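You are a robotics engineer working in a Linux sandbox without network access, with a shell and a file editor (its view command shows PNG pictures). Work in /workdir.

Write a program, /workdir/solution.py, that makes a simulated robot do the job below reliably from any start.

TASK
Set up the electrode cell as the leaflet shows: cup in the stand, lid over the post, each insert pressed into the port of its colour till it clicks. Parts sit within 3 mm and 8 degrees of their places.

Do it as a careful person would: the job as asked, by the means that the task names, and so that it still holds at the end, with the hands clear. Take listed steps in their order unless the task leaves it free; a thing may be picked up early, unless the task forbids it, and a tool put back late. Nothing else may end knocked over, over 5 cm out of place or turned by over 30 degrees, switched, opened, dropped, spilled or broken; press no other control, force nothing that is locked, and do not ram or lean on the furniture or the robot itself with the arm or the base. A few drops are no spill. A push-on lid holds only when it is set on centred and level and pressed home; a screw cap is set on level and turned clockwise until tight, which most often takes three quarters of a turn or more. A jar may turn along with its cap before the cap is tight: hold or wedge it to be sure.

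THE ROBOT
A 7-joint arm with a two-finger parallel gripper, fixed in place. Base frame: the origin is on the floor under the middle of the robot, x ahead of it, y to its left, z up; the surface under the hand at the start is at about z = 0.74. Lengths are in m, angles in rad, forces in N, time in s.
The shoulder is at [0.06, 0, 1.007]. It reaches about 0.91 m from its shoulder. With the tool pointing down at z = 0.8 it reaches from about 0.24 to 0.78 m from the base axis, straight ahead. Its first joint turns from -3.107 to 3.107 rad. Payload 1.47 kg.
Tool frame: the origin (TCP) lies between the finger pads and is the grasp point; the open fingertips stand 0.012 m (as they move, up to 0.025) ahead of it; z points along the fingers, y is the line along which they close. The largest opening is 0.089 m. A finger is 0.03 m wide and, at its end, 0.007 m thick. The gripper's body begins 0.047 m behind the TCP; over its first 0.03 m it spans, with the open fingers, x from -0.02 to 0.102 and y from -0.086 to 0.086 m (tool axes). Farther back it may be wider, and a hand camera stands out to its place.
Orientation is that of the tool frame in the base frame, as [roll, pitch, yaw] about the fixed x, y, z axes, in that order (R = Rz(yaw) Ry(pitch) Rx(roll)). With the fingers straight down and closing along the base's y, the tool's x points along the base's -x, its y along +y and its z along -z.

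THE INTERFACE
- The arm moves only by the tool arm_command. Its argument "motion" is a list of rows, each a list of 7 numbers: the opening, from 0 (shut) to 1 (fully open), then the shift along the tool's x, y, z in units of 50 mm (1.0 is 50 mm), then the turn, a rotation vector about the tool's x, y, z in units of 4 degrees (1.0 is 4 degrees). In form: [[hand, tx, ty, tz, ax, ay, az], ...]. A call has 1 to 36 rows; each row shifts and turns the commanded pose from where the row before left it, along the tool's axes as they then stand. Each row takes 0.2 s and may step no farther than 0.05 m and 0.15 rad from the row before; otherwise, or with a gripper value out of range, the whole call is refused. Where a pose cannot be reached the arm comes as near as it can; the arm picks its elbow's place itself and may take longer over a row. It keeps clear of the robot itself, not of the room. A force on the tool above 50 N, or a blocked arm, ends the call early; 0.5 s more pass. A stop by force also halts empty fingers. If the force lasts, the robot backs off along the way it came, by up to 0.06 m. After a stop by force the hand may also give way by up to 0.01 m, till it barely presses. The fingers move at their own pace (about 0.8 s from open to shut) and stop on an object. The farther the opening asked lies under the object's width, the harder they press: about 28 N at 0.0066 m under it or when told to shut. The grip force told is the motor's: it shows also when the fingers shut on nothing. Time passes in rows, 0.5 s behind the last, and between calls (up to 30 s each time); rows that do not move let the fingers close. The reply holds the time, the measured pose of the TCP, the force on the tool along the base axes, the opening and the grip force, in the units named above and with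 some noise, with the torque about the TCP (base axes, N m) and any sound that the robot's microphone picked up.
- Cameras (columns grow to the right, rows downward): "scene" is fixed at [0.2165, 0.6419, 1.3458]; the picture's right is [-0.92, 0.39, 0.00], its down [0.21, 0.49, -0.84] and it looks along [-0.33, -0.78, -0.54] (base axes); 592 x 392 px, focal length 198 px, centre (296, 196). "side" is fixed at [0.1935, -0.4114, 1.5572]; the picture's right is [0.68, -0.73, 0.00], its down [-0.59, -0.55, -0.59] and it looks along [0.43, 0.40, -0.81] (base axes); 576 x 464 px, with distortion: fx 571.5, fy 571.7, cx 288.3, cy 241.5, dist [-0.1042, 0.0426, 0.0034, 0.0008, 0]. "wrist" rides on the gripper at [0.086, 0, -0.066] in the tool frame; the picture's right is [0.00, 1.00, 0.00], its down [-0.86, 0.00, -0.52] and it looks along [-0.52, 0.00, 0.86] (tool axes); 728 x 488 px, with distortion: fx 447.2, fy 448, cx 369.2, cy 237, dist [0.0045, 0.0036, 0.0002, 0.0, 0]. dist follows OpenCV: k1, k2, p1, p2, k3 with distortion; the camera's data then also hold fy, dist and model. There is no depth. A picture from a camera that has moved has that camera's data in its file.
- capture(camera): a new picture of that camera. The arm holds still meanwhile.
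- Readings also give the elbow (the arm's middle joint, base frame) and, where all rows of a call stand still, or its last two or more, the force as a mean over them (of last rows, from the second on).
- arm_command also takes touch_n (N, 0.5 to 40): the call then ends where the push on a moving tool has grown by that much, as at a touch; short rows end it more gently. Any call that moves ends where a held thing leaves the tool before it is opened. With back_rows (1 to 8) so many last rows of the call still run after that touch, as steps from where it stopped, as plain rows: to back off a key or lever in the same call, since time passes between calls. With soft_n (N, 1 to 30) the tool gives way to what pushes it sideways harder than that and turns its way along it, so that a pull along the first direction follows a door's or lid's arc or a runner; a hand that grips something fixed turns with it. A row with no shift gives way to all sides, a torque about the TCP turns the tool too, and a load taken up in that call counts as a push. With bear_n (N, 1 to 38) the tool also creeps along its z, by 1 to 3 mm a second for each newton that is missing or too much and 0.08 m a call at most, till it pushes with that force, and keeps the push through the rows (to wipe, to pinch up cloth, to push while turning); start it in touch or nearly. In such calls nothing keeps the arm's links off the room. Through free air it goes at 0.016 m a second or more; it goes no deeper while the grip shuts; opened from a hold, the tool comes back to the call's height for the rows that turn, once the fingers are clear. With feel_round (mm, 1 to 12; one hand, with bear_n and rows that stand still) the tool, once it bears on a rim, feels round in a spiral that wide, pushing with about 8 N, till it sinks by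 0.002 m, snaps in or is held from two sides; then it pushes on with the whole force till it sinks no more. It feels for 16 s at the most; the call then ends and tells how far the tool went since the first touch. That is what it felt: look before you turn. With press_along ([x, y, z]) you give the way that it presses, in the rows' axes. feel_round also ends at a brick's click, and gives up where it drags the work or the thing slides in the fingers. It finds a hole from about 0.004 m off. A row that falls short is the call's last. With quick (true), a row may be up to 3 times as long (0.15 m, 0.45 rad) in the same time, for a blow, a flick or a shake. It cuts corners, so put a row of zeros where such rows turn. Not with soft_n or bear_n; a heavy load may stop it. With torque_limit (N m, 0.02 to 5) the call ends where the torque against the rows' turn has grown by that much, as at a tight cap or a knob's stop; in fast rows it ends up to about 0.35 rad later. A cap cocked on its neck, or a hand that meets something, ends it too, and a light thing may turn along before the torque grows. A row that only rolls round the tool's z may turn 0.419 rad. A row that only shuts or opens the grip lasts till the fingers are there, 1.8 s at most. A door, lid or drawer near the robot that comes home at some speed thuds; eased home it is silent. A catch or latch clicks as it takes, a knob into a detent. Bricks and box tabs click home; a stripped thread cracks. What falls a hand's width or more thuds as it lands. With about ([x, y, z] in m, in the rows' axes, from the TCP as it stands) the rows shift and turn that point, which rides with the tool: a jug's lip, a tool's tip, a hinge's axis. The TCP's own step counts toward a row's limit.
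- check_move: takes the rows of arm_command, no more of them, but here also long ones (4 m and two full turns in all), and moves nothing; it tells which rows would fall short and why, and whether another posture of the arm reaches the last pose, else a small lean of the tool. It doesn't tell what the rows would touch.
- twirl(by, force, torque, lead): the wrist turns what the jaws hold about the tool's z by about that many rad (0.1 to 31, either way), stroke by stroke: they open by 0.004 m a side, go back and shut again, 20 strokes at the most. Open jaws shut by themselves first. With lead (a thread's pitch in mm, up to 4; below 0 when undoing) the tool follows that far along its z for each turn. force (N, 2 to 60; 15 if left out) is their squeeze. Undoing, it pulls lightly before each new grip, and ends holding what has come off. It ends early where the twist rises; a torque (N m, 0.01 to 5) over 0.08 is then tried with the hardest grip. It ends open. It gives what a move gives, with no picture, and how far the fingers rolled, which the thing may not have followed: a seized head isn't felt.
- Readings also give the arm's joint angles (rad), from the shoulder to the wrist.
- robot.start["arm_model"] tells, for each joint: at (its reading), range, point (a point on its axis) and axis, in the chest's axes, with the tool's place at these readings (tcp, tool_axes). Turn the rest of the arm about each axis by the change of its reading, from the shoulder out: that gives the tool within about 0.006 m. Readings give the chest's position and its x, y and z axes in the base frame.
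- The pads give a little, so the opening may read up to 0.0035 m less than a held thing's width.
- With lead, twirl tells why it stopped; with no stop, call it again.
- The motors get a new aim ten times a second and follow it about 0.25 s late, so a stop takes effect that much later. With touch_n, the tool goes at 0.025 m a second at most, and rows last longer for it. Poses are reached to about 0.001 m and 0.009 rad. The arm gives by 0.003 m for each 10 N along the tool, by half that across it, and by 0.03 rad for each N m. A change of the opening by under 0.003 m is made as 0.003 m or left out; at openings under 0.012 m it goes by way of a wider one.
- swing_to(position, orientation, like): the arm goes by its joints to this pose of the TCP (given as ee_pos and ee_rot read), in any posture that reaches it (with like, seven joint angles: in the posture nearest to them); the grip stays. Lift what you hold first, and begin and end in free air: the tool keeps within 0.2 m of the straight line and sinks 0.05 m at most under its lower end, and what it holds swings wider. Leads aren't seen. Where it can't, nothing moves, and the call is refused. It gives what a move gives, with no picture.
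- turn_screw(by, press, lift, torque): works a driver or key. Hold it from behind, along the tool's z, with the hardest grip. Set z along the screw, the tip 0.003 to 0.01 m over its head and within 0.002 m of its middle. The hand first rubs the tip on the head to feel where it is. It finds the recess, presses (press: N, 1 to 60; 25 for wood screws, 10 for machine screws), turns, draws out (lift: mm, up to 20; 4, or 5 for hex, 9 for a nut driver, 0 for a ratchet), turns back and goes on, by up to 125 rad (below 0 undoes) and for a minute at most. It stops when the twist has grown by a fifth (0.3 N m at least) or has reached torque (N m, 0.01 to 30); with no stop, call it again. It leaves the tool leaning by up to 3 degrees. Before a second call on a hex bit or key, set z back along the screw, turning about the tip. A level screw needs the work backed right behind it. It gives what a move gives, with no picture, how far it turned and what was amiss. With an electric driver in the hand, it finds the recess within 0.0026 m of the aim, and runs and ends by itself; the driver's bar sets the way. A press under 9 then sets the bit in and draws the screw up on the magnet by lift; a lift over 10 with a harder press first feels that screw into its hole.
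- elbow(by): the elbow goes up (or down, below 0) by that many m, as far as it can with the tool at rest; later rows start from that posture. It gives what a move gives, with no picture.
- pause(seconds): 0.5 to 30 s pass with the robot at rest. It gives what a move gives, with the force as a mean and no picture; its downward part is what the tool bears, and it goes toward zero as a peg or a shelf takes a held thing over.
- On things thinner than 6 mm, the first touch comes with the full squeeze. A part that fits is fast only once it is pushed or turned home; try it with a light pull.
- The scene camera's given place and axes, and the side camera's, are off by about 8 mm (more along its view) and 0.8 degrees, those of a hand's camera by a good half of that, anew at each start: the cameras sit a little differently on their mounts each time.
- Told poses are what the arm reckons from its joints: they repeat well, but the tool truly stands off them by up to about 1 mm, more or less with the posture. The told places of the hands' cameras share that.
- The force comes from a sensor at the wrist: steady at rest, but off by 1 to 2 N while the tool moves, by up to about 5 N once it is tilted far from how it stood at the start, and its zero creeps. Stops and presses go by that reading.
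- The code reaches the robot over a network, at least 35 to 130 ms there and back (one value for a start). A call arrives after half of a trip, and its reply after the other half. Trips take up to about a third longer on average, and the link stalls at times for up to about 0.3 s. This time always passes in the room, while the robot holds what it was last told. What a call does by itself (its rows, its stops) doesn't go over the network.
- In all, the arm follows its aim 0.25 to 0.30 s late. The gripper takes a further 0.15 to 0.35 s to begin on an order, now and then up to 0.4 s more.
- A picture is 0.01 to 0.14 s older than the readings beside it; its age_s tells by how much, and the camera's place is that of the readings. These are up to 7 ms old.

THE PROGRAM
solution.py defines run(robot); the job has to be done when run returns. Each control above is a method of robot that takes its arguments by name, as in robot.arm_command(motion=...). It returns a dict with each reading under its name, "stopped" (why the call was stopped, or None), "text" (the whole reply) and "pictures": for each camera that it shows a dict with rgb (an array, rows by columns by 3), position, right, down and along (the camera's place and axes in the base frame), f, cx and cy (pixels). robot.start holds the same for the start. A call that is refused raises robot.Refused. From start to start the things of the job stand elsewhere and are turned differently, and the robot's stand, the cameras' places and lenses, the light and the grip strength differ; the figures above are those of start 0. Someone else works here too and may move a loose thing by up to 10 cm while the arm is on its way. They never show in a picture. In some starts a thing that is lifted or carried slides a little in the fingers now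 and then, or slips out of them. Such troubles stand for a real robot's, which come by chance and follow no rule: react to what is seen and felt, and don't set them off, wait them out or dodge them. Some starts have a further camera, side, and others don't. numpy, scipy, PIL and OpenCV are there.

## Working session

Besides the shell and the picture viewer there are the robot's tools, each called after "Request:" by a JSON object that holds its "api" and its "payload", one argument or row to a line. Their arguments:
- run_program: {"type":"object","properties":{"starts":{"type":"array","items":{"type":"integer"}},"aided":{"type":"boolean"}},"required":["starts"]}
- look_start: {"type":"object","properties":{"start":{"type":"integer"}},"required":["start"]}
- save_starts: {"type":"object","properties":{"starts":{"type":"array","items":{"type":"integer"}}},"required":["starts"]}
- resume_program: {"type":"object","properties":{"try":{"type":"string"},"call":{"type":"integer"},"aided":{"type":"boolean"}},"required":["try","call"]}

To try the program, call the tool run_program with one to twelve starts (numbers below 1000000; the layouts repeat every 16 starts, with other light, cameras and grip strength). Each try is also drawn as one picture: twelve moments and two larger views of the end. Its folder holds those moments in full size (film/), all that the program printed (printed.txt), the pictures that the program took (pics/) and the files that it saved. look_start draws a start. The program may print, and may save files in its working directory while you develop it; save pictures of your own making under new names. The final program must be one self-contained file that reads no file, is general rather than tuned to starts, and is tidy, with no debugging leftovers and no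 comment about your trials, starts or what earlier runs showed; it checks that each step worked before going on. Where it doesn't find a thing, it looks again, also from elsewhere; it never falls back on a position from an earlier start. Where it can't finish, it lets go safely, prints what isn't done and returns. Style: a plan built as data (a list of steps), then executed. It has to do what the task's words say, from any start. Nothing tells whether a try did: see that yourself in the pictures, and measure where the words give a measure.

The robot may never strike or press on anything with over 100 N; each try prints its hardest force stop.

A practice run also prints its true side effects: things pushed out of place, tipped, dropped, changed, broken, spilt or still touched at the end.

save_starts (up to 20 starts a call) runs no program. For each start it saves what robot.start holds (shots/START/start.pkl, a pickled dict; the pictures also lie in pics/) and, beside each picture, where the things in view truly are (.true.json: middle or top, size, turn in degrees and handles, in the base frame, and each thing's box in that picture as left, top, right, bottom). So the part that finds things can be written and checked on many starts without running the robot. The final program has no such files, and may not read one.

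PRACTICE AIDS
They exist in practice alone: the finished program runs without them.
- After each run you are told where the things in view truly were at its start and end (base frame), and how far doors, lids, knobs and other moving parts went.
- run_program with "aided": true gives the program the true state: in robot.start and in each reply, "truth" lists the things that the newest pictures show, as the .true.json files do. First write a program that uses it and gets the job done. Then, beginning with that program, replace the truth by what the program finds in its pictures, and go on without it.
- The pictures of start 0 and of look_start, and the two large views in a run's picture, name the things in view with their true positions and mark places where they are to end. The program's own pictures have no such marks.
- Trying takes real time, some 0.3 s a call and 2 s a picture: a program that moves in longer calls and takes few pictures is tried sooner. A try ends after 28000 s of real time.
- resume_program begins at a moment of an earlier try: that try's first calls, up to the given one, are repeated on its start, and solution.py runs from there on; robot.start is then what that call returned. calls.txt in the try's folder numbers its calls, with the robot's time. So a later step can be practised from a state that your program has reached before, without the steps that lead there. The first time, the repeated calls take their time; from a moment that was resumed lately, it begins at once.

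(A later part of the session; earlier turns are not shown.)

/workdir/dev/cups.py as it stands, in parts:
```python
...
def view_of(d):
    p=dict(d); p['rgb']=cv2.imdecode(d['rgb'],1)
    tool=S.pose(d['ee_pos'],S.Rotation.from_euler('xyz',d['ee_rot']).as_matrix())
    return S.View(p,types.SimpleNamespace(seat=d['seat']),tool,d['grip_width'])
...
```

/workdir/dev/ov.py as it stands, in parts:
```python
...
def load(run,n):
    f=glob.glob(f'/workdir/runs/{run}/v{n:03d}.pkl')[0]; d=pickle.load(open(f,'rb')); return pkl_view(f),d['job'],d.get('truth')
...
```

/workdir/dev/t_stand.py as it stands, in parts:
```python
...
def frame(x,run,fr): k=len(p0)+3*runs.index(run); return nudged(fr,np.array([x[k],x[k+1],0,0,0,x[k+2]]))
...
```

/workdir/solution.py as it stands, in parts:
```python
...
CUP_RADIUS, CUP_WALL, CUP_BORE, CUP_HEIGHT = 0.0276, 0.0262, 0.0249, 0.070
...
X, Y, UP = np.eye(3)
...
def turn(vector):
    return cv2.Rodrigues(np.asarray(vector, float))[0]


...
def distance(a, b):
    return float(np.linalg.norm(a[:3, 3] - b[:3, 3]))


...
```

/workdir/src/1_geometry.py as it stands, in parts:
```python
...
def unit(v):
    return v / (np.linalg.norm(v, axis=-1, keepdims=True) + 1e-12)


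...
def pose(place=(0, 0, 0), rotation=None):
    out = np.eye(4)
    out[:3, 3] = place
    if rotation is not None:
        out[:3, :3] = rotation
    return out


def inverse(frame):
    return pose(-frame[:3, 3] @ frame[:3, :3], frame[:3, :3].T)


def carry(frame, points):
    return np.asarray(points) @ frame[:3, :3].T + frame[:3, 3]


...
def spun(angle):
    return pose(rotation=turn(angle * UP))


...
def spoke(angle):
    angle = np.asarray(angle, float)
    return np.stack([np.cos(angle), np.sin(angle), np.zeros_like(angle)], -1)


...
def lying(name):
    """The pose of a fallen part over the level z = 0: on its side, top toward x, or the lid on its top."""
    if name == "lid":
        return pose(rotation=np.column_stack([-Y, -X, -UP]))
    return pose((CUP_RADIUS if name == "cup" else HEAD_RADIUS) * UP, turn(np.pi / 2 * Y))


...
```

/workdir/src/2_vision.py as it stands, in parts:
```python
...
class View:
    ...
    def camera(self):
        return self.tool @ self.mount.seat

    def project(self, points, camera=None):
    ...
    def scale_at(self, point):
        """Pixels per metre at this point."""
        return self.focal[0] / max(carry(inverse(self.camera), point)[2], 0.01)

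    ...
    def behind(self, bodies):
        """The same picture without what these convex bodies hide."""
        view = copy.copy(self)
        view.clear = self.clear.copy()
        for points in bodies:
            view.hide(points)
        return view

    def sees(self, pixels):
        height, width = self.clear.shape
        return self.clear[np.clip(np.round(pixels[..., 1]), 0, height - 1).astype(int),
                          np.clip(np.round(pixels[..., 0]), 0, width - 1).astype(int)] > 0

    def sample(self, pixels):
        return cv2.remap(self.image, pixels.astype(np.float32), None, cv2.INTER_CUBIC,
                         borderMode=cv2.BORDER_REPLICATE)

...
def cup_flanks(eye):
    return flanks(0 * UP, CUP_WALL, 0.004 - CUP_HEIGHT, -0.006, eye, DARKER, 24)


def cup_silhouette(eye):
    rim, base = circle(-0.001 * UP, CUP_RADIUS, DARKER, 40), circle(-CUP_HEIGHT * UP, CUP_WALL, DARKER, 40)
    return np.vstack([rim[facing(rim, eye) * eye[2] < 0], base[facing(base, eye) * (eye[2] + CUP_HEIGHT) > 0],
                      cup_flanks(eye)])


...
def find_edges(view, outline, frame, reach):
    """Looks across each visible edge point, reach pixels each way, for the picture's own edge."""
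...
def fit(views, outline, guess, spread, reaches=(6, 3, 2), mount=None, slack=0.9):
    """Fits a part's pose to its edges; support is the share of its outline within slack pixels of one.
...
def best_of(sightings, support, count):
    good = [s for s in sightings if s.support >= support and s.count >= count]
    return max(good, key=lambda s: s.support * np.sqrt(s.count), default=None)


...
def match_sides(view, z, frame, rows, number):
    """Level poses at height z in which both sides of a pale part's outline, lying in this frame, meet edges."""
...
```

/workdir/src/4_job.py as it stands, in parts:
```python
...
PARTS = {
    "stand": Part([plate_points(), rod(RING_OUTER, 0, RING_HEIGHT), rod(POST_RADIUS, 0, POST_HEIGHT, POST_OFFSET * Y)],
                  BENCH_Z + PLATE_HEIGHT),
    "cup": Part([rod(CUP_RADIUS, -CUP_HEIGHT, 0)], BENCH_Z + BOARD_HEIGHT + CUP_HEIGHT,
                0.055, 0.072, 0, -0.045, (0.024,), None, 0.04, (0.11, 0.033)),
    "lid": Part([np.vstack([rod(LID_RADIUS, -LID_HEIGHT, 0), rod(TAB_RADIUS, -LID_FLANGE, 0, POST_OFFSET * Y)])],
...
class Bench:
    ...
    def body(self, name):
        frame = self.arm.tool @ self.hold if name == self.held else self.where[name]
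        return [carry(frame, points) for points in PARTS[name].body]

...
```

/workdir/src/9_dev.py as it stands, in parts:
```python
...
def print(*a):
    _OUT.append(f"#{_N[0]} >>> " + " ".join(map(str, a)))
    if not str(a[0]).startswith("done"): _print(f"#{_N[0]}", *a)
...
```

View /tmp/a.png

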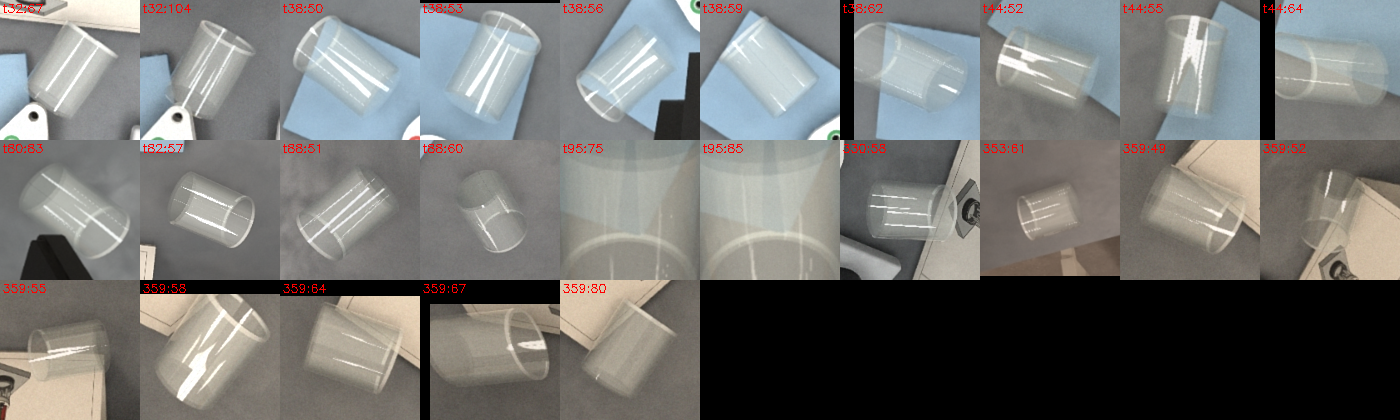

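```bash
cd /workdir/dev; cat > t_cups2.py <<'E'
from cups import *
from multiprocessing import Pool
import itertools,time
C=pickle.load(open('/workdir/dev/cups.pkl','rb'))
first={}
for c in C: first.setdefault(c['run'],c)
C=[c for r,c in first.items() if r[4:] in('start32','start38','start44','start80','start86','start88','start95','start330','start353','start359')]
FR=S.pose(S.CUP_HEIGHT/2*S.X,S.lying('cup')[:3,:3])
RIM=(S.CUP_RADIUS+S.CUP_BORE)/2*S.spoke(np.arange(60)*np.pi/30)-.001*S.UP
def either(eye):
    r=S.cup_silhouette(eye); r[:,9:]=0; return r
def lit(v,frame):
    if not hasattr(v,'ridge'): v.ridge=cv2.dilate(cv2.morphologyEx(v.image.mean(2),cv2.MORPH_TOPHAT,np.ones((9,9),np.uint8)),None)
    px=v.project(S.carry(frame,RIM[None])).astype(np.float32); ok=v.sees(px)
    return (cv2.remap(v.ridge,px,None,cv2.INTER_LINEAR)>8)[ok]
def align(v,frame):
    rows=either(S.carry(S.inverse(frame),v.camera[:3,3])); px=v.project(S.carry(frame,rows[:,:3])); ok=v.sees(px)
    t=S.unit(v.project(S.carry(frame,rows[:,:3]+1e-4*rows[:,6:9]))-px); n=t[:,::-1]*(1,-1)
    p=px[:,None]+np.arange(-1.5,1.6,.75)[:,None]*n[:,None]
    a=np.linalg.norm(v.sample(p+n[:,None])-v.sample(p-n[:,None]),axis=2); b=np.linalg.norm(v.sample(p+t[:,None])-v.sample(p-t[:,None]),axis=2)
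    return ((a-b)/(a+b+6)).max(1)[ok]
def one(c):
    V=[view_of(d).behind([S.carry(d['job']['where']['lid'],S.PARTS['lid'].body[0])]) for _,d in c['views'] if S.pose(d['ee_pos'])[2,3]>.9][:12]
    out=[]
    for i,v in enumerate(V):
        for spot in S.match_sides(v,.743+S.CUP_RADIUS,FR,S.cup_flanks(-S.X),6):
            tr=[]
            for along,end in itertools.product(np.arange(-2,3)*.007,(0,np.pi)):
                s=S.fit([v],either,spot@S.pose(along*S.X)@S.spun(end)@FR,S.ROLLED,(8,6),slack=.002*v.scale_at(spot[:3,3]))
                l=lit(v,s.frame); tr.append(s._replace(support=(s.support+(l.mean() if len(l) else 0))/2))
            s=S.best_of(tr,.45,60)
            if not s: continue
            W=[w for w in V if len(S.find_edges(w,either,s.frame,2)[0])>60]
            j=S.fit(W,either,s.frame,S.ROLLED+(.004,0,0,0,0,0),(6,4,3),slack=2)
            err=np.linalg.norm(S.carry(j.frame,-.035*S.UP)-c['centre']); dot=j.frame[:3,2]@c['frame'][:3,2]
            per=[]
            for k,w in enumerate(V):
                if w in W:
                    p,px,nn,ok=S.find_edges(w,either,j.frame,3); e=np.abs(((w.project(S.carry(j.frame,p))-px)*nn).sum(1))
                    l=lit(w,j.frame); a=align(w,j.frame)
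                    if len(e) and len(l): per.append((k,np.mean(ok&(e<2)),l.mean(),a.mean()))
            out.append(dict(i=i,single=s.support,err=err,dot=dot,per=np.array(per),frame=j.frame))
    return c['run'],out
if __name__=='__main__':
    R=Pool(2).map(one,C,1); pickle.dump(R,open('/tmp/r.pkl','wb'))
E
time OMP_NUM_THREADS=1 python3 t_cups2.py; cat > /tmp/s.py <<'E'
import pickle,numpy as np
np.set_printoptions(precision=2,suppress=True,linewidth=170)
for run,out in pickle.load(open('/tmp/r.pkl','rb')):
    T=[o for o in out if o['err']<.006 and len(o['per'])]; F=[o for o in out if o['err']>.025 and len(o['per'])>=3]
    print(run,len(out),'true from views',[(o['i'],round(o['single'],2),int(o['dot']>0)) for o in T])
    if T: o=max(T,key=lambda o:o['per'][:,1:].mean()); print('   T',len(o['per']),o['per'][:,1:].mean(0),round(o['err']*1000,1))
    for o in sorted(F,key=lambda o:-o['per'][:,1:].mean())[:3]: print('   F',len(o['per']),o['per'][:,1:].mean(0),o['frame'][:3,3])
E
python3 /tmp/s.py
```

```text
012_start32 31 true from views [(0, np.float64(0.75), 1), (1, np.float64(0.76), 1), (2, np.float64(0.77), 1), (3, np.float64(0.78), 1)]
   T 7 [0.83 0.86 0.64] 1.7
   F 5 [0.37 0.68 0.31] [ 0.76 -0.07  0.77]
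   F 6 [0.39 0.68 0.27] [ 0.75 -0.07  0.77]
   F 6 [0.43 0.56 0.33] [0.77 0.14 0.77]
012_start38 23 true from views []
   F 3 [0.53 0.65 0.38] [0.81 0.32 0.76]
   F 5 [0.41 0.43 0.28] [0.64 0.33 0.77]
012_start44 38 true from views [(0, np.float64(0.62), 1), (1, np.float64(0.55), 1), (3, np.float64(0.69), 1), (3, np.float64(0.67), 1)]
   T 4 [0.55 0.69 0.51] 1.6
   F 6 [0.61 0.45 0.52] [ 0.71 -0.19  0.8 ]
   F 6 [0.61 0.44 0.52] [ 0.71 -0.19  0.8 ]
   F 6 [0.7  0.34 0.53] [ 0.7  -0.19  0.79]
016_start80 32 true from views [(0, np.float64(0.72), 1), (0, np.float64(0.64), 1), (1, np.float64(0.66), 1), (3, np.float64(0.76), 1), (3, np.float64(0.69), 1), (4, np.float64(0.7), 1), (4, np.float64(0.68), 1), (5, np.float64(0.66), 1), (11, np.float64(0.71), 1)]
   T 7 [0.65 0.86 0.64] 3.9
   F 6 [0.51 0.54 0.39] [ 0.74 -0.08  0.77]
   F 6 [0.51 0.54 0.39] [ 0.74 -0.08  0.77]
   F 4 [0.43 0.58 0.36] [ 0.74 -0.07  0.77]
016_start86 34 true from views []
   F 8 [0.46 0.75 0.34] [0.78 0.32 0.77]
   F 5 [0.48 0.68 0.37] [0.78 0.32 0.77]
   F 4 [0.41 0.54 0.43] [0.75 0.   0.77]
016_start88 28 true from views [(1, np.float64(0.79), 0), (2, np.float64(0.95), 0), (2, np.float64(0.49), 0), (3, np.float64(0.67), 0), (3, np.float64(0.63), 0), (4, np.float64(0.63), 0), (5, np.float64(0.7), 0), (5, np.float64(0.61), 0), (10, np.float64(0.53), 0), (11, np.float64(0.7), 0), (11, np.float64(0.62), 0)]
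   T 8 [0.68 0.87 0.57] 2.1
   F 4 [0.48 0.49 0.37] [ 0.6  -0.33  0.77]
   F 3 [0.5  0.35 0.37] [0.89 0.06 0.77]
   F 3 [0.43 0.4  0.35] [0.87 0.06 0.78]
016_start95 12 true from views [(0, np.float64(0.66), 1), (0, np.float64(0.66), 1), (1, np.float64(0.75), 1), (2, np.float64(0.69), 1), (3, np.float64(0.74), 1), (3, np.float64(0.72), 1), (4, np.float64(0.79), 1), (5, np.float64(0.65), 1)]
   T 6 [0.58 0.83 0.57] 1.3
   F 5 [0.38 0.37 0.27] [0.66 0.09 0.77]
   F 5 [0.41 0.23 0.38] [0.68 0.02 0.77]
   F 6 [0.34 0.31 0.22] [0.68 0.04 0.77]
029_start330 12 true from views [(0, np.float64(0.73), 1), (0, np.float64(0.63), 1), (2, np.float64(0.82), 1)]
   T 3 [0.85 0.89 0.62] 2.1
   F 3 [0.47 0.36 0.44] [0.84 0.08 0.77]
033_start353 30 true from views [(5, np.float64(0.83), 1), (11, np.float64(0.82), 1)]
   T 3 [0.81 0.89 0.64] 1.6
   F 6 [0.44 0.61 0.37] [0.75 0.05 0.77]
   F 6 [0.43 0.59 0.37] [0.75 0.05 0.77]
   F 4 [0.54 0.38 0.42] [ 0.75 -0.06  0.77]
033_start359 26 true from views [(4, np.float64(0.83), 0)]
   T 8 [0.76 0.77 0.58] 1.2
   F 3 [0.59 0.29 0.5 ] [0.78 0.14 0.78]
   F 4 [0.48 0.4  0.43] [ 0.62 -0.19  0.77]
   F 4 [0.47 0.41 0.43] [ 0.62 -0.19  0.76]
real	1m3.905s
user	1m57.806s
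sys	0m1.762s
```

```bash
cd /workdir/dev; cat > t_cups3.py <<'E'
from cups import *
from solution import *
from multiprocessing import Pool
import itertools,time
C=pickle.load(open('/workdir/dev/cups.pkl','rb'))
first={}
for c in C: first.setdefault(c['run'],c)
C=list(first.values())
d338=[(int(f[-7:-4]),pickle.load(open(f,'rb'))) for f in sorted(glob.glob('/workdir/runs/029_start338/v*.pkl'))[:40] if int(f[-7:-4])>46][:16]
C.append(dict(run='029_start338',centre=np.array([.824,.728,.767]),frame=np.eye(4),views=d338))
EPS=float(sys.argv[1]) if len(sys.argv)>1 else 6

def glass_cues(view):
    slope = np.gradient(view.image, axis=1) + 1j * np.gradient(view.image, axis=0)
    edges = (slope ** 2).sum(2) / ((np.abs(slope) ** 2).sum(2) + EPS)
    ridge = cv2.morphologyEx(view.image.mean(2), cv2.MORPH_TOPHAT, np.ones((9, 9), np.uint8))
    cues = np.dstack([edges.real, edges.imag, cv2.dilate(np.clip(ridge / 8 - 0.5, 0, 1), None)])
    return cv2.GaussianBlur(cues.astype(np.float32), (0, 0), 1.0) * view.clear[..., None]

RIM=(CUP_RADIUS+CUP_BORE)/2*spoke(np.arange(40)*np.pi/20)-.001*UP
def rate(views, frames):
    out=[]
    for view in views:
        rows = cup_silhouette(carry(inverse(frames[0]), view.camera[:3, 3]))
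        points = np.vstack([rows[:, :3], RIM])
        first = view.project(carry(frames[0], points))
        if view.sees(first).mean() < 0.7: continue
        along = unit(view.project(carry(frames[0], rows[:, :3] + 1e-4 * rows[:, 6:9])) - first[:len(rows)]) @ (1, 1j)
        pixels = view.project(points @ frames[:, :3, :3].transpose(0, 2, 1) + frames[:, None, :3, 3])
        cues = cv2.remap(view.cues, pixels.astype(np.float32), None, cv2.INTER_LINEAR)
        edge = -((cues[:, :len(rows), 0] + 1j * cues[:, :len(rows), 1]) * along.conj() ** 2).real.mean(1)
        out.append([edge, cues[:, len(rows):, 2].mean(1)])
    return np.array(out)
FR=pose(CUP_HEIGHT/2*X,lying('cup')[:3,:3])
def score(r): 
    m=r.sum(0)/(len(r)+.5); return np.maximum(m[0],0)*m[1]
def climb(views, spot, grids):
    for g in grids:
        moves=[(0,0,0,0)]+list(itertools.product(*g))
        spots=np.array([spot@pose((a,b,c),turn(t*UP)) for a,b,c,t in moves])
        r=rate(views,spots@FR)
        if not len(r): return None
        s=score(r); k=np.argmax(s); spot=spots[k]
    return s[k],spot,r[:,:,k]
def L(h,n): return np.linspace(-h,h,n) if n>1 else [0]
COARSE=(L(.015,11),L(.006,5),(0,),L(.1,3)); FINE=(L(.002,3),L(.002,3),L(.003,3),L(.04,3)); FINER=(L(.001,3),L(.001,3),L(.002,3),L(.02,3))
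def one(c):
    V=[view_of(d).behind([carry(d['job']['where']['lid'],PARTS['lid'].body[0])]) for _,d in c['views'] if d['ee_pos'][2]>.9][:16]
    out=[];kept=[];t=time.process_time()
    for i,v in enumerate(V):
        v.cues=glass_cues(v)
        spots=[s@spun(e) for s in match_sides(v,.743+CUP_RADIUS,FR,cup_flanks(-X),6) for e in (0,np.pi)]+[k[1] for k in kept]
        res=sorted(filter(None,[climb(V[:i+1],s,[COARSE,FINE,FINER]) for s in spots]),key=lambda r:-r[0])
        kept=[]
        for r in res:
            if len(kept)<4 and all(distance(r[1],k[1])>.02 for k in kept): kept.append(r)
        out.append([(r[0],len(r[2]),np.linalg.norm(r[1][:3,3]-c['centre']),r[1][:3,0]@c['frame'][:3,2],r[2].mean(0),r[1][:3,3]) for r in kept])
    return c['run'],out,(time.process_time()-t)/len(V)
if __name__=='__main__':
    for run,out,t in Pool(2).imap(one,C,1):
        print(run,f'{t:.1f}s',end=' T: ')
        for o in out:
            T=[k for k in o if k[2]<.012]; print(f"{T[0][0]:.2f}/{T[0][1]}({T[0][2]*1000:.0f}{'+' if T[0][3]>0 else '-'})" if T else '--',end=' ')
        F=[k for o in out for k in o if k[2]>=.012]
        print('\n      F:',*[f"n{n}:{max([k[0] for k in F if min(k[1],4)==n],default=0):.2f}" for n in (1,2,3,4)],np.round(max(F,key=lambda k:k[0])[5],3))
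E
time OMP_NUM_THREADS=1 python3 t_cups3.py 6
```

```text
Traceback (most recent call last):
  File "/workdir/dev/t_cups3.py", line 61, in <module>
    print(run,f'{t:.1f}s',end=' T: ')
    ~~~~~^^^^^^^^^^^^^^^^^^^^^^^^^^^^
TypeError: print() got an unexpected keyword argument 'end'
Exception ignored in: <function Pool.__del__ at 0x7febc71cbec0>
Traceback (most recent call last):
OSError: [Errno 9] Bad file descriptor

real	0m10.079s
user	0m15.771s
sys	0m0.501s
```

```bash
cd /workdir/dev; sed -i 's/^from solution import \*/from solution import *\nfrom builtins import print/' t_cups3.py; time OMP_NUM_THREADS=1 python3 t_cups3.py 6
```

```text
012_start32 0.9s T: 0.20/1(3+) 0.30/2(7+) 0.35/3(7+) 0.36/4(1+) 0.39/5(1+) 0.39/6(2+) 0.39/6(2+) 0.41/7(2+) 
      F: n1:0.08 n2:0.16 n3:0.11 n4:0.12 [ 0.741 -0.113  0.766]
012_start33 0.9s T: 0.31/1(1+) 
      F: n1:0.06 n2:0.00 n3:0.00 n4:0.00 [0.679 0.098 0.776]
012_start38 1.0s T: 0.22/1(3+) 0.32/2(2+) 0.35/3(2+) 0.40/4(3+) 0.37/5(3+) 
      F: n1:0.12 n2:0.08 n3:0.13 n4:0.00 [0.79  0.287 0.781]
012_start44 1.0s T: 0.15/1(2+) 0.20/2(3+) 0.20/2(3+) 0.25/3(4+) 0.25/4(4+) 0.25/4(4+) 0.25/4(4+) 0.25/4(4+) 0.25/4(4+) 0.25/4(4+) 
      F: n1:0.10 n2:0.08 n3:0.11 n4:0.16 [ 0.709 -0.151  0.796]
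015_start79 1.1s T: -- 0.34/1(3+) 0.44/2(1+) 0.44/2(1+) 0.50/3(3+) 0.50/3(3+) 0.50/3(3+) 0.50/3(3+) 0.51/4(3+) 0.54/5(3+) 0.54/5(3+) 0.54/5(3+) 0.54/5(3+) 0.54/5(3+) 0.54/5(3+) 0.56/6(3+) 
      F: n1:0.11 n2:0.11 n3:0.13 n4:0.00 [0.849 0.202 0.781]
016_start80 1.2s T: 0.25/1(3+) 0.28/2(3+) 0.28/2(3+) 0.37/3(3+) 0.41/4(3+) 0.43/5(3+) 0.43/5(3+) 0.43/5(3+) 0.43/5(3+) 0.43/5(3+) 0.43/5(3+) 0.42/6(3+) 0.45/7(3+) 0.45/8(2+) 0.45/8(2+) 0.45/8(2+) 
      F: n1:0.10 n2:0.12 n3:0.13 n4:0.16 [0.736 0.202 0.752]
016_start82 1.1s T: 0.29/1(4+) 0.44/2(1+) 0.49/3(1+) 0.54/4(1+) 0.56/5(1+) 0.57/6(1+) 
      F: n1:0.13 n2:0.10 n3:0.00 n4:0.09 [0.587 0.147 0.771]
016_start86 1.2s T: -- -- -- -- -- -- -- -- -- -- -- -- -- -- -- -- 
      F: n1:0.14 n2:0.13 n3:0.15 n4:0.14 [0.782 0.34  0.766]
016_start88 1.2s T: -- 0.30/2(3-) 0.38/3(2-) 0.37/4(1-) 0.40/5(2-) 0.41/6(2-) 0.41/6(2-) 0.41/6(2-) 0.41/6(2-) 0.41/6(2-) 0.41/6(2-) 0.43/7(2-) 0.47/8(2-) 0.47/9(1-) 0.47/9(1-) 0.47/9(1-) 
      F: n1:0.12 n2:0.09 n3:0.07 n4:0.14 [ 0.759 -0.111  0.756]
016_start95 1.1s T: 0.18/1(6+) 0.30/2(1+) 0.35/3(1+) 0.37/4(2+) 0.40/5(2+) 0.40/6(2+) 
      F: n1:0.08 n2:0.04 n3:0.06 n4:0.09 [0.683 0.063 0.763]
026_start301 1.1s T: 0.33/1(3+) 0.45/2(2+) 
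      F: n1:0.10 n2:0.09 n3:0.00 n4:0.00 [0.709 0.103 0.769]
029_start330 1.2s T: 0.28/1(1+) 0.36/2(1+) 0.39/3(1+) 
      F: n1:0.16 n2:0.11 n3:0.00 n4:0.00 [ 0.632 -0.048  0.771]
033_start353 1.1s T: -- -- -- -- -- 0.27/2(4+) 0.28/2(2+) 0.28/2(2+) 0.28/2(2+) 0.28/2(2+) 0.28/2(2+) 0.35/3(1+) 0.35/3(1+) 0.35/3(1+) 0.35/3(1+) 0.35/3(1+) 
      F: n1:0.11 n2:0.10 n3:0.10 n4:0.13 [ 0.752 -0.028  0.755]
033_start359 1.1s T: -- -- -- -- 0.30/5(2-) 0.33/6(2-) 0.32/7(2-) 0.32/7(2-) 0.32/7(2-) 0.32/7(2-) 0.34/8(2-) 0.34/8(2-) 0.34/8(2-) 0.34/8(2-) 0.34/8(2-) 0.34/8(2-) 
      F: n1:0.13 n2:0.11 n3:0.12 n4:0.11 [0.846 0.086 0.771]
029_start338 1.1s T: -- -- -- -- -- 0.24/1(10-) 0.29/1(9-) 0.30/1(9-) 0.30/1(9-) 0.30/1(9-) 0.30/1(9-) 0.30/1(9-) 0.30/1(9-) 0.30/1(9-) 0.30/1(9-) 0.30/1(9-) 
      F: n1:0.26 n2:0.15 n3:0.16 n4:0.13 [0.815 0.711 0.776]
real	1m53.160s
user	2m51.308s
sys	0m1.871s
```

```bash
cd /workdir; awk '/^#14[0-9] |^  \.14[3-9] |^#15[0-9] |^  \.15[0-9] |^#16[0-8] |^  \.16[0-8] /' runs/033_start357/notes.txt | grep -v "track\|search" | cut -c1-200 | tail -42; echo ......; awk '/^#(19[89]|2[0-9][0-9]) /' runs/033_start357/notes.txt | grep -v "track\|search" | cut -c1-170
```

```text
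#140 load black 0.160
#141 slid? [527.1 -284.3 771.0] h-30.2 z[0.003 0.001] s0.32/57 [527.1 -284.3 771.0] h-30.2 z[0.003 0.001] s0.32/57
#141 slid? [527.1 -284.3 771.0] h-30.2 z[0.003 0.001] s0.32/57 [520.6 -280.3 763.0] h-30.2 z[0.405 -0.234] s0.50/64
#141 hold black moved (-0.37 0.17 0.016) (-0.022 0.037 -0.000) [-0.3 -0.2 29.3] h-180.0 z[0.000 -0.000] s0.32/57
  .143 t255.1 arm_c 14  p[0.6584, -0.0236, 0.9588] F[0.17, 0.32, -0.25] w0.0127 g27.7 j7 0.478 
  .144 t258.8 arm_c 15 ['touch_n=8'] p[0.6588, -0.023, 0.8965] F[0.28, 0.28, -0.02] w0.0127 g27.7 j7 0.473 
#145 slid? [658.8 -22.6 867.2] h-31.8 z[-0.007 -0.005] s0.49/57 [659.4 -23.4 856.7] h-31.8 z[-0.011 -0.001] s0.56/66
#145 slid? [658.8 -22.6 867.2] h-31.8 z[-0.007 -0.005] s0.49/57 [661.4 -24.3 867.5] h-31.8 z[-0.374 0.227] s0.67/57
#145 hold black moved (-0.41 0.24 -0.032) (0.21 0.08 0.000) [-0.3 -0.2 29.3] h-180.0 z[0.001 0.004] s0.49/57
#145 approach ['lid'] (-0.20 0.13 0.024) 0.293 [658.6 -22.9 873.2] h148.0 z[0.003 -0.001] (0.11 0.52 1.01) 0.344
  .146 t261.1 arm_c 3  p[0.6588, -0.0229, 0.8963] F[0.07, 0.25, -0.1] w0.0127 g28.2 j7 0.475 
  .147 t263.8 arm_c 15 ['touch_n=3.5'] p[0.6593, -0.0236, 0.8735] F[-0.2, 0.0, 0.9] w0.0127 g27.6 j7 0.471 {'stopped in row 10': 'the force on the tool changed by as much as was asked; the commanded p
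#147 lower (0.70 -0.73 0.28) True
  .148 t265.1 arm_c 3  p[0.6588, -0.0237, 0.8735] F[-0.07, 0.15, 2.24] w0.0127 g28.2 j7 0.471 
  .149 t266.3 arm_c 3  p[0.6589, -0.0237, 0.8735] F[-1.05, 0.17, 4.41] w0.0127 g27.8 j7 0.471 
  .150 t267.5 arm_c 3  p[0.659, -0.0238, 0.8735] F[-1.91, 0.18, 5.98] w0.0127 g27.7 j7 0.471 
  .151 t268.8 arm_c 3  p[0.659, -0.0236, 0.8735] F[-1.97, -0.63, 7.21] w0.0127 g27.8 j7 0.473 
  .152 t270.0 arm_c 3  p[0.6588, -0.0236, 0.8735] F[-0.84, -0.61, 7.75] w0.0127 g27.4 j7 0.475 
  .153 t271.2 arm_c 3  p[0.6588, -0.0237, 0.8735] F[-1.79, 0.28, 9.3] w0.0127 g28.1 j7 0.471 
#153 lower (0.20 -0.83 0.28) (-1.86 0.030 9.40)
  .154 t272.5 arm_c 3  p[0.6577, -0.0239, 0.8737] F[0.13, -0.04, 1.32] w0.0127 g28.1 j7 0.473 
  .155 t274.1 arm_c 3  p[0.6588, -0.0238, 0.8735] F[-0.09, -0.12, 0.53] w0.0208 g0.1 j7 0.473 
  .156 t276.4 arm_c 8  p[0.6583, -0.0231, 0.923] F[-0.12, 0.24, -0.05] w0.0208 g0.1 j7 0.478 
#156 >>> done: black insert in its port
  .157 t278.0 arm_c 3  p[0.6583, -0.0231, 0.9229] F[-0.03, 0.36, -0.21] w0.0052 g0.0 j7 0.478 
  .158 t279.4 arm_c 3  p[0.6585, -0.0233, 0.9199] F[0.07, 0.31, 0.24] w0.0052 g0.1 j7 0.478 
#159 approach ['lid'] (0.44 -0.08 -0.35) 0.246 [658.9 -23.4 884.6] h148.1 z[0.003 -0.000] (0.11 0.52 1.04) 0.039
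  .160 t281.3 arm_c 3  p[0.6585, -0.0233, 0.92] F[0.08, 0.26, 0.26] w0.0052 g0.0 j7 0.478 
  .161 t283.8 arm_c 16 ['touch_n=3.5'] p[0.6591, -0.0234, 0.899] F[0.0, 0.0, 1.3] w0.0057 g0.8 j7 0.476 {'stopped in row 10': 'the force on the tool changed by as much as was asked; the commanded p'}
#161 press black (0.16 -0.016 14.45) True
#161 press black (0.16 -0.016 14.45) (-0.08 -0.26 1.04) 0
  .162 t285.5 arm_c 5  p[0.6589, -0.0232, 0.9199] F[-0.01, -0.22, 0.14] w0.0052 g0.0 j7 0.478 
#162 >>> black insert clicked home: the black insert did not click
  .163 t286.7 arm_c 3  p[0.6589, -0.0232, 0.9198] F[0.04, -0.28, 0.02] w0.0052 g0.1 j7 0.478 
  .164 t288.1 arm_c 3  p[0.6589, -0.0231, 0.9198] F[0.05, -0.32, -0.01] w0.0052 g0.0 j7 0.478 
#165 approach ['lid'] (-0.045 -0.31 -0.46) 0.018 [658.9 -23.4 884.3] h148.2 z[0.002 -0.001] (0.11 0.52 1.04) 0.039
  .166 t290.0 arm_c 3  p[0.659, -0.0231, 0.9189] F[0.08, -0.2, 0.13] w0.0052 g0.1 j7 0.478 
  .167 t292.4 arm_c 16 ['touch_n=3.5'] p[0.6591, -0.0235, 0.8991] F[-0.2, -0.5, 0.9] w0.0057 g0.9 j7 0.476 {'stopped in row 9': 'the force on the tool changed by as much as was asked; the commanded p'
#167 press black (0.25 -0.09 14.76) True
#167 press black (0.25 -0.09 14.76) (-0.28 -0.30 0.77) 0
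  .168 t294.0 arm_c 5  p[0.6588, -0.0234, 0.9194] F[-0.04, 0.11, 0.25] w0.0052 g0.0 j7 0.478 
#168 >>> black insert clicked home: the black insert did not click
......
#198 >>> black insert clicked home: the black insert did not click
#206 loose black 0.748 None
#206 loose black 0.816 None
#206 loose black 0.844 [672.0 -30.6 848.9] h140.0 z[-0.766 0.642] s0.91/180
#210 approach ['black'] (-0.70 0.43 0.49) 1.417 [666.7 -23.1 869.7] h139.8 z[-0.068 -0.100] (0.09 0.76 1.07) 1.131
#212 floor black True 2.260 (-0.30 0.000 0.70)
#215 load black 0.060
#218 set down black (1.29 0.21 0.71) (0.30 -1.58 0.49)
#226 approach ['black'] (-3.91 -0.38 0.20) 3.721 [459.1 139.9 767.7] h111.9 z[0.022 -0.059] (0.30 1.68 0.49) 0
#228 floor black True -0.748 (-0.80 0.10 0.90)
#231 load black -0.050
#232 hold black moved (-0.75 0.13 -0.38) (0.11 0.46 -0.000) [-19.5 -0.1 18.7] h-179.9 z[1.000 0.002] s0.90/58
#237 hold black moved (0.26 -0.026 -0.036) (-0.027 -0.035 -0.000) [-19.5 -0.1 19.0] h-179.9 z[1.000 0.001] s0.91/58
#242 approach ['lid'] (17.07 11.08 -181.08) 87.002 [649.8 -6.5 862.0] h118.0 z[0.468 -0.883] (0.06 -0.34 0.57) 0.424
#245 hold black moved (0.034 -0.001 -0.16) (-0.10 -0.044 -0.000) [-19.7 -0.1 19.0] h180.0 z[1.000 -0.000] s0.88/58
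#245 approach ['lid'] (-0.97 -0.22 -0.11) 0.242 [649.7 -6.5 862.2] h118.0 z[0.468 -0.883] (0.06 -0.34 0.57) 0.381
#247 lower (0.07 1.02 2.11) True
#252 lower (0.17 0.82 1.61) (-1.02 0.85 8.68)
#260 approach ['lid'] (0.74 1.01 1.70) 2.222 [658.9 -22.5 884.6] h117.1 z[-0.001 -0.002] (0.11 1.06 1.04) 0.039
#262 approach ['lid'] (-0.17 0.014 0.22) 0.350 [659.1 -22.6 884.5] h117.0 z[-0.001 -0.003] (0.11 1.06 1.04) 0.039
#264 press black (0.47 -0.51 1.48) True
#281 press black (0.27 -0.21 -0.12) (0.000 -0.29 20.20) 1
#282 >>> done: black insert clicked home
```

```bash
cd /workdir; awk '/^#(1[3-9][0-9]|2[0-9][0-9]) /' runs/033_start358/notes.txt | grep -v "track\|search" | cut -c1-170; ls runs/033_start357/v1[4-9]* runs/033_start357/v2* | cut -d/ -f3 | tr '\n' ' '
```

```text
#130 >>> black insert in its port: the hand was stopped on its way: DROP left the tool
#138 loose black 0.748 [418.7 -233.2 740.0] h0.0 z[0.001 0.001] s0.98/123
#142 approach ['black'] (-0.47 0.38 -1.32) 0.253 [418.2 -233.4 768.9] h150.0 z[-0.001 -0.001] (0.30 -0.05 0.50) 0.573
#146 load black 0.010
#147 slid? [417.4 -233.8 770.0] h-29.8 z[0.003 0.002] s0.30/57 [418.0 -234.1 770.9] h-29.8 z[0.003 0.001] s0.33/57
#147 slid? [417.4 -233.8 770.0] h-29.8 z[0.003 0.002] s0.30/57 [418.2 -234.2 771.7] h-29.8 z[0.098 -0.052] s0.40/57
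#147 hold black moved (-0.52 -0.16 0.14) (0.023 0.026 -0.000) [-0.1 0.2 30.6] h180.0 z[-0.001 0.000] s0.30/57
#151 slid? [606.6 114.4 867.9] h-35.0 z[-0.001 0.001] s0.59/58 [607.2 114.0 868.9] h-35.0 z[-0.002 0.001] s0.58/57
#151 slid? [606.6 114.4 867.9] h-35.0 z[-0.001 0.001] s0.59/58 [612.0 110.7 871.6] h-35.0 z[-0.236 0.166] s0.57/56
#151 hold black moved (-0.48 -0.12 0.23) (0.05 0.09 -0.000) [-0.1 0.1 30.5] h180.0 z[0.000 0.001] s0.59/58
#151 approach ['lid'] (-0.14 -0.23 -0.68) 0.131 [606.6 114.3 874.4] h145.1 z[0.000 -0.002] (0.15 0.82 0.95) 0.191
#153 lower (0.74 -0.27 0.18) True
#158 lower (0.64 -0.07 0.18) (-1.65 -0.43 8.27)
#161 >>> done: black insert in its port
#164 approach ['lid'] (0.68 0.38 -0.06) 0.450 [607.0 114.8 884.9] h144.5 z[0.001 -0.001] (0.15 0.83 0.97) 0.039
#166 press black (0.72 -0.08 14.46) True
#166 press black (0.72 -0.08 14.46) (-0.050 -0.010 -0.11) 0
#167 >>> black insert clicked home: the black insert did not click
#170 approach ['lid'] (-1.20 -1.09 -0.26) 1.550 [606.0 113.5 884.5] h146.0 z[0.001 0.000] (0.15 0.80 0.97) 0.039
#172 press black (0.10 0.09 15.36) True
#172 press black (0.10 0.09 15.36) (0.49 -0.07 0.97) 0
#173 >>> black insert clicked home: the black insert did not click
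#176 approach ['lid'] (-0.19 0.11 0.55) 0.361 [605.8 113.3 884.8] h146.1 z[0.002 0.001] (0.15 0.80 0.97) 0.039
#178 press black (0.39 -0.005 -5.45) False
#178 press black (0.39 -0.005 -5.45) (-0.07 -0.12 -0.56) 0
#179 >>> black insert clicked home: the black insert did not click
#187 loose black 0.748 [529.2 211.4 748.5] h134.3 z[-0.698 0.715] s1.00/180
#191 approach ['black'] (-0.27 0.45 -0.35) 2.554 [523.2 217.4 767.3] h134.4 z[0.047 -0.048] (0.22 1.36 0.59) 0.000
#193 floor black True -0.378 (0.000 -0.20 0.30)
#196 load black 0.200
#200 set down black (0.18 0.46 1.43) (0.31 -1.60 0.47)
#208 approach ['black'] (2.54 0.10 0.23) 3.425 [406.8 226.7 768.4] h125.5 z[0.031 -0.046] (0.31 1.67 0.48) 0
#210 floor black True -1.684 (-0.40 0.20 0.50)
#213 load black -0.340
#214 hold black moved (-0.87 -0.19 -0.77) (-0.10 0.35 0.000) [-18.5 0.2 18.4] h179.9 z[1.000 -0.002] s0.90/58
#219 hold black moved (0.21 0.014 -0.10) (0.12 -0.10 0.000) [-18.6 0.2 18.6] h-180.0 z[1.000 0.000] s0.91/58
#224 approach ['lid'] (20.18 40.16 -172.79) 85.935 [593.6 128.3 861.6] h131.0 z[0.656 -0.754] (0.09 -0.30 0.44) 0.653
#227 hold black moved (-0.041 0.048 0.012) (-0.06 0.043 -0.000) [-18.6 0.1 18.5] h180.0 z[1.000 -0.001] s0.93/57
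#227 approach ['lid'] (0.65 1.00 -0.61) 0.305 [593.6 128.2 861.6] h131.0 z[0.656 -0.754] (0.09 -0.30 0.44) 0.664
#229 lower (-0.05 -0.50 2.11) True
#234 lower (0.35 -0.20 1.61) (-1.21 0.77 8.94)
#242 approach ['lid'] (1.18 -1.07 0.51) 1.275 [605.8 113.2 885.1] h131.1 z[0.004 -0.000] (0.15 1.06 0.97) 0.039
#244 press black (0.42 -0.33 0.79) True
#255 press black (0.52 -0.13 -0.81) (-1.26 -0.30 14.58) 1
#256 >>> done: black insert clicked home
v141.pkl v145.pkl v159.pkl v165.pkl v171.pkl v177.pkl v183.pkl v189.pkl v195.pkl v200.pkl v204.pkl v206.pkl v210.pkl v226.pkl v232.pkl v237.pkl v241.pkl v245.pkl v260.pkl v262.pkl 
```

```bash
cd /workdir; grep -E "^#1(3[0-9]) " runs/033_start357/notes.txt | cut -c1-170; python3 - <<'E'
import pickle,cv2,numpy as np,glob
ims=[]
for run,ns in (('033_start357',range(126,166)),('033_start358',range(136,165))):
    row=[]
    for n in ns:
        try: d=pickle.load(open(f'/workdir/runs/{run}/v{n:03d}.pkl','rb'))
        except FileNotFoundError: continue
        im=cv2.imdecode(d['rgb'],1)[:,:,::-1].copy()
        t=[t for t in d['truth'] if 'stopper' in t['name']]
        print(run,n,[(x['centre'],x['tilt']) for x in t])
        if not t: continue
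        import sys; sys.path.insert(0,'/workdir/dev'); from cups import view_of
        p=view_of(d).project(np.array(t[0]['centre'])).round().astype(int); im=cv2.copyMakeBorder(im,110,110,110,110,0)
        cr=im[p[1]:p[1]+220,p[0]:p[0]+220].copy(); cv2.putText(cr,str(n),(3,16),0,.6,(0,0,255),2); row.append(cr)
    row=row[-6:]
    while len(row)<6: row.append(np.zeros_like(row[0]))
    ims.append(np.hstack(row))
cv2.imwrite('/tmp/a.png',np.vstack(ims))
E
```

```text
#132 loose black 0.748 [528.0 -285.0 741.6] h0.0 z[0.001 0.000] s0.94/124
#136 track black [527.7 -284.5 740.5] h-0.0 z[0.002 0.000] s0.91/75 [527.7 -284.5 740.5] h-0.0 z[0.002 0.000] s0.89/75
#136 approach ['black'] (0.19 0.19 0.045) 0.210 [527.8 -284.5 769.4] h150.0 z[-0.002 -0.000] (0.18 -0.021 0.69) 0.573
033_start357 126 [([0.527, -0.286, 0.756], 180)]
033_start357 130 [([0.527, -0.286, 0.756], 180)]
033_start357 132 [([0.527, -0.286, 0.756], 180)]
033_start357 136 [([0.527, -0.286, 0.756], 180)]
033_start357 141 [([0.527, -0.286, 0.787], 180)]
033_start357 145 [([0.659, -0.024, 0.883], 180)]
033_start357 159 [([0.659, -0.025, 0.86], 177)]
033_start357 165 [([0.659, -0.025, 0.86], 176)]
033_start358 136 [([0.419, -0.234, 0.756], 180)]
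033_start358 138 [([0.419, -0.234, 0.756], 180)]
033_start358 142 [([0.419, -0.234, 0.756], 180)]
033_start358 147 [([0.419, -0.234, 0.786], 180)]
033_start358 151 [([0.608, 0.114, 0.884], 180)]
033_start358 164 [([0.607, 0.114, 0.86], 176)]
```

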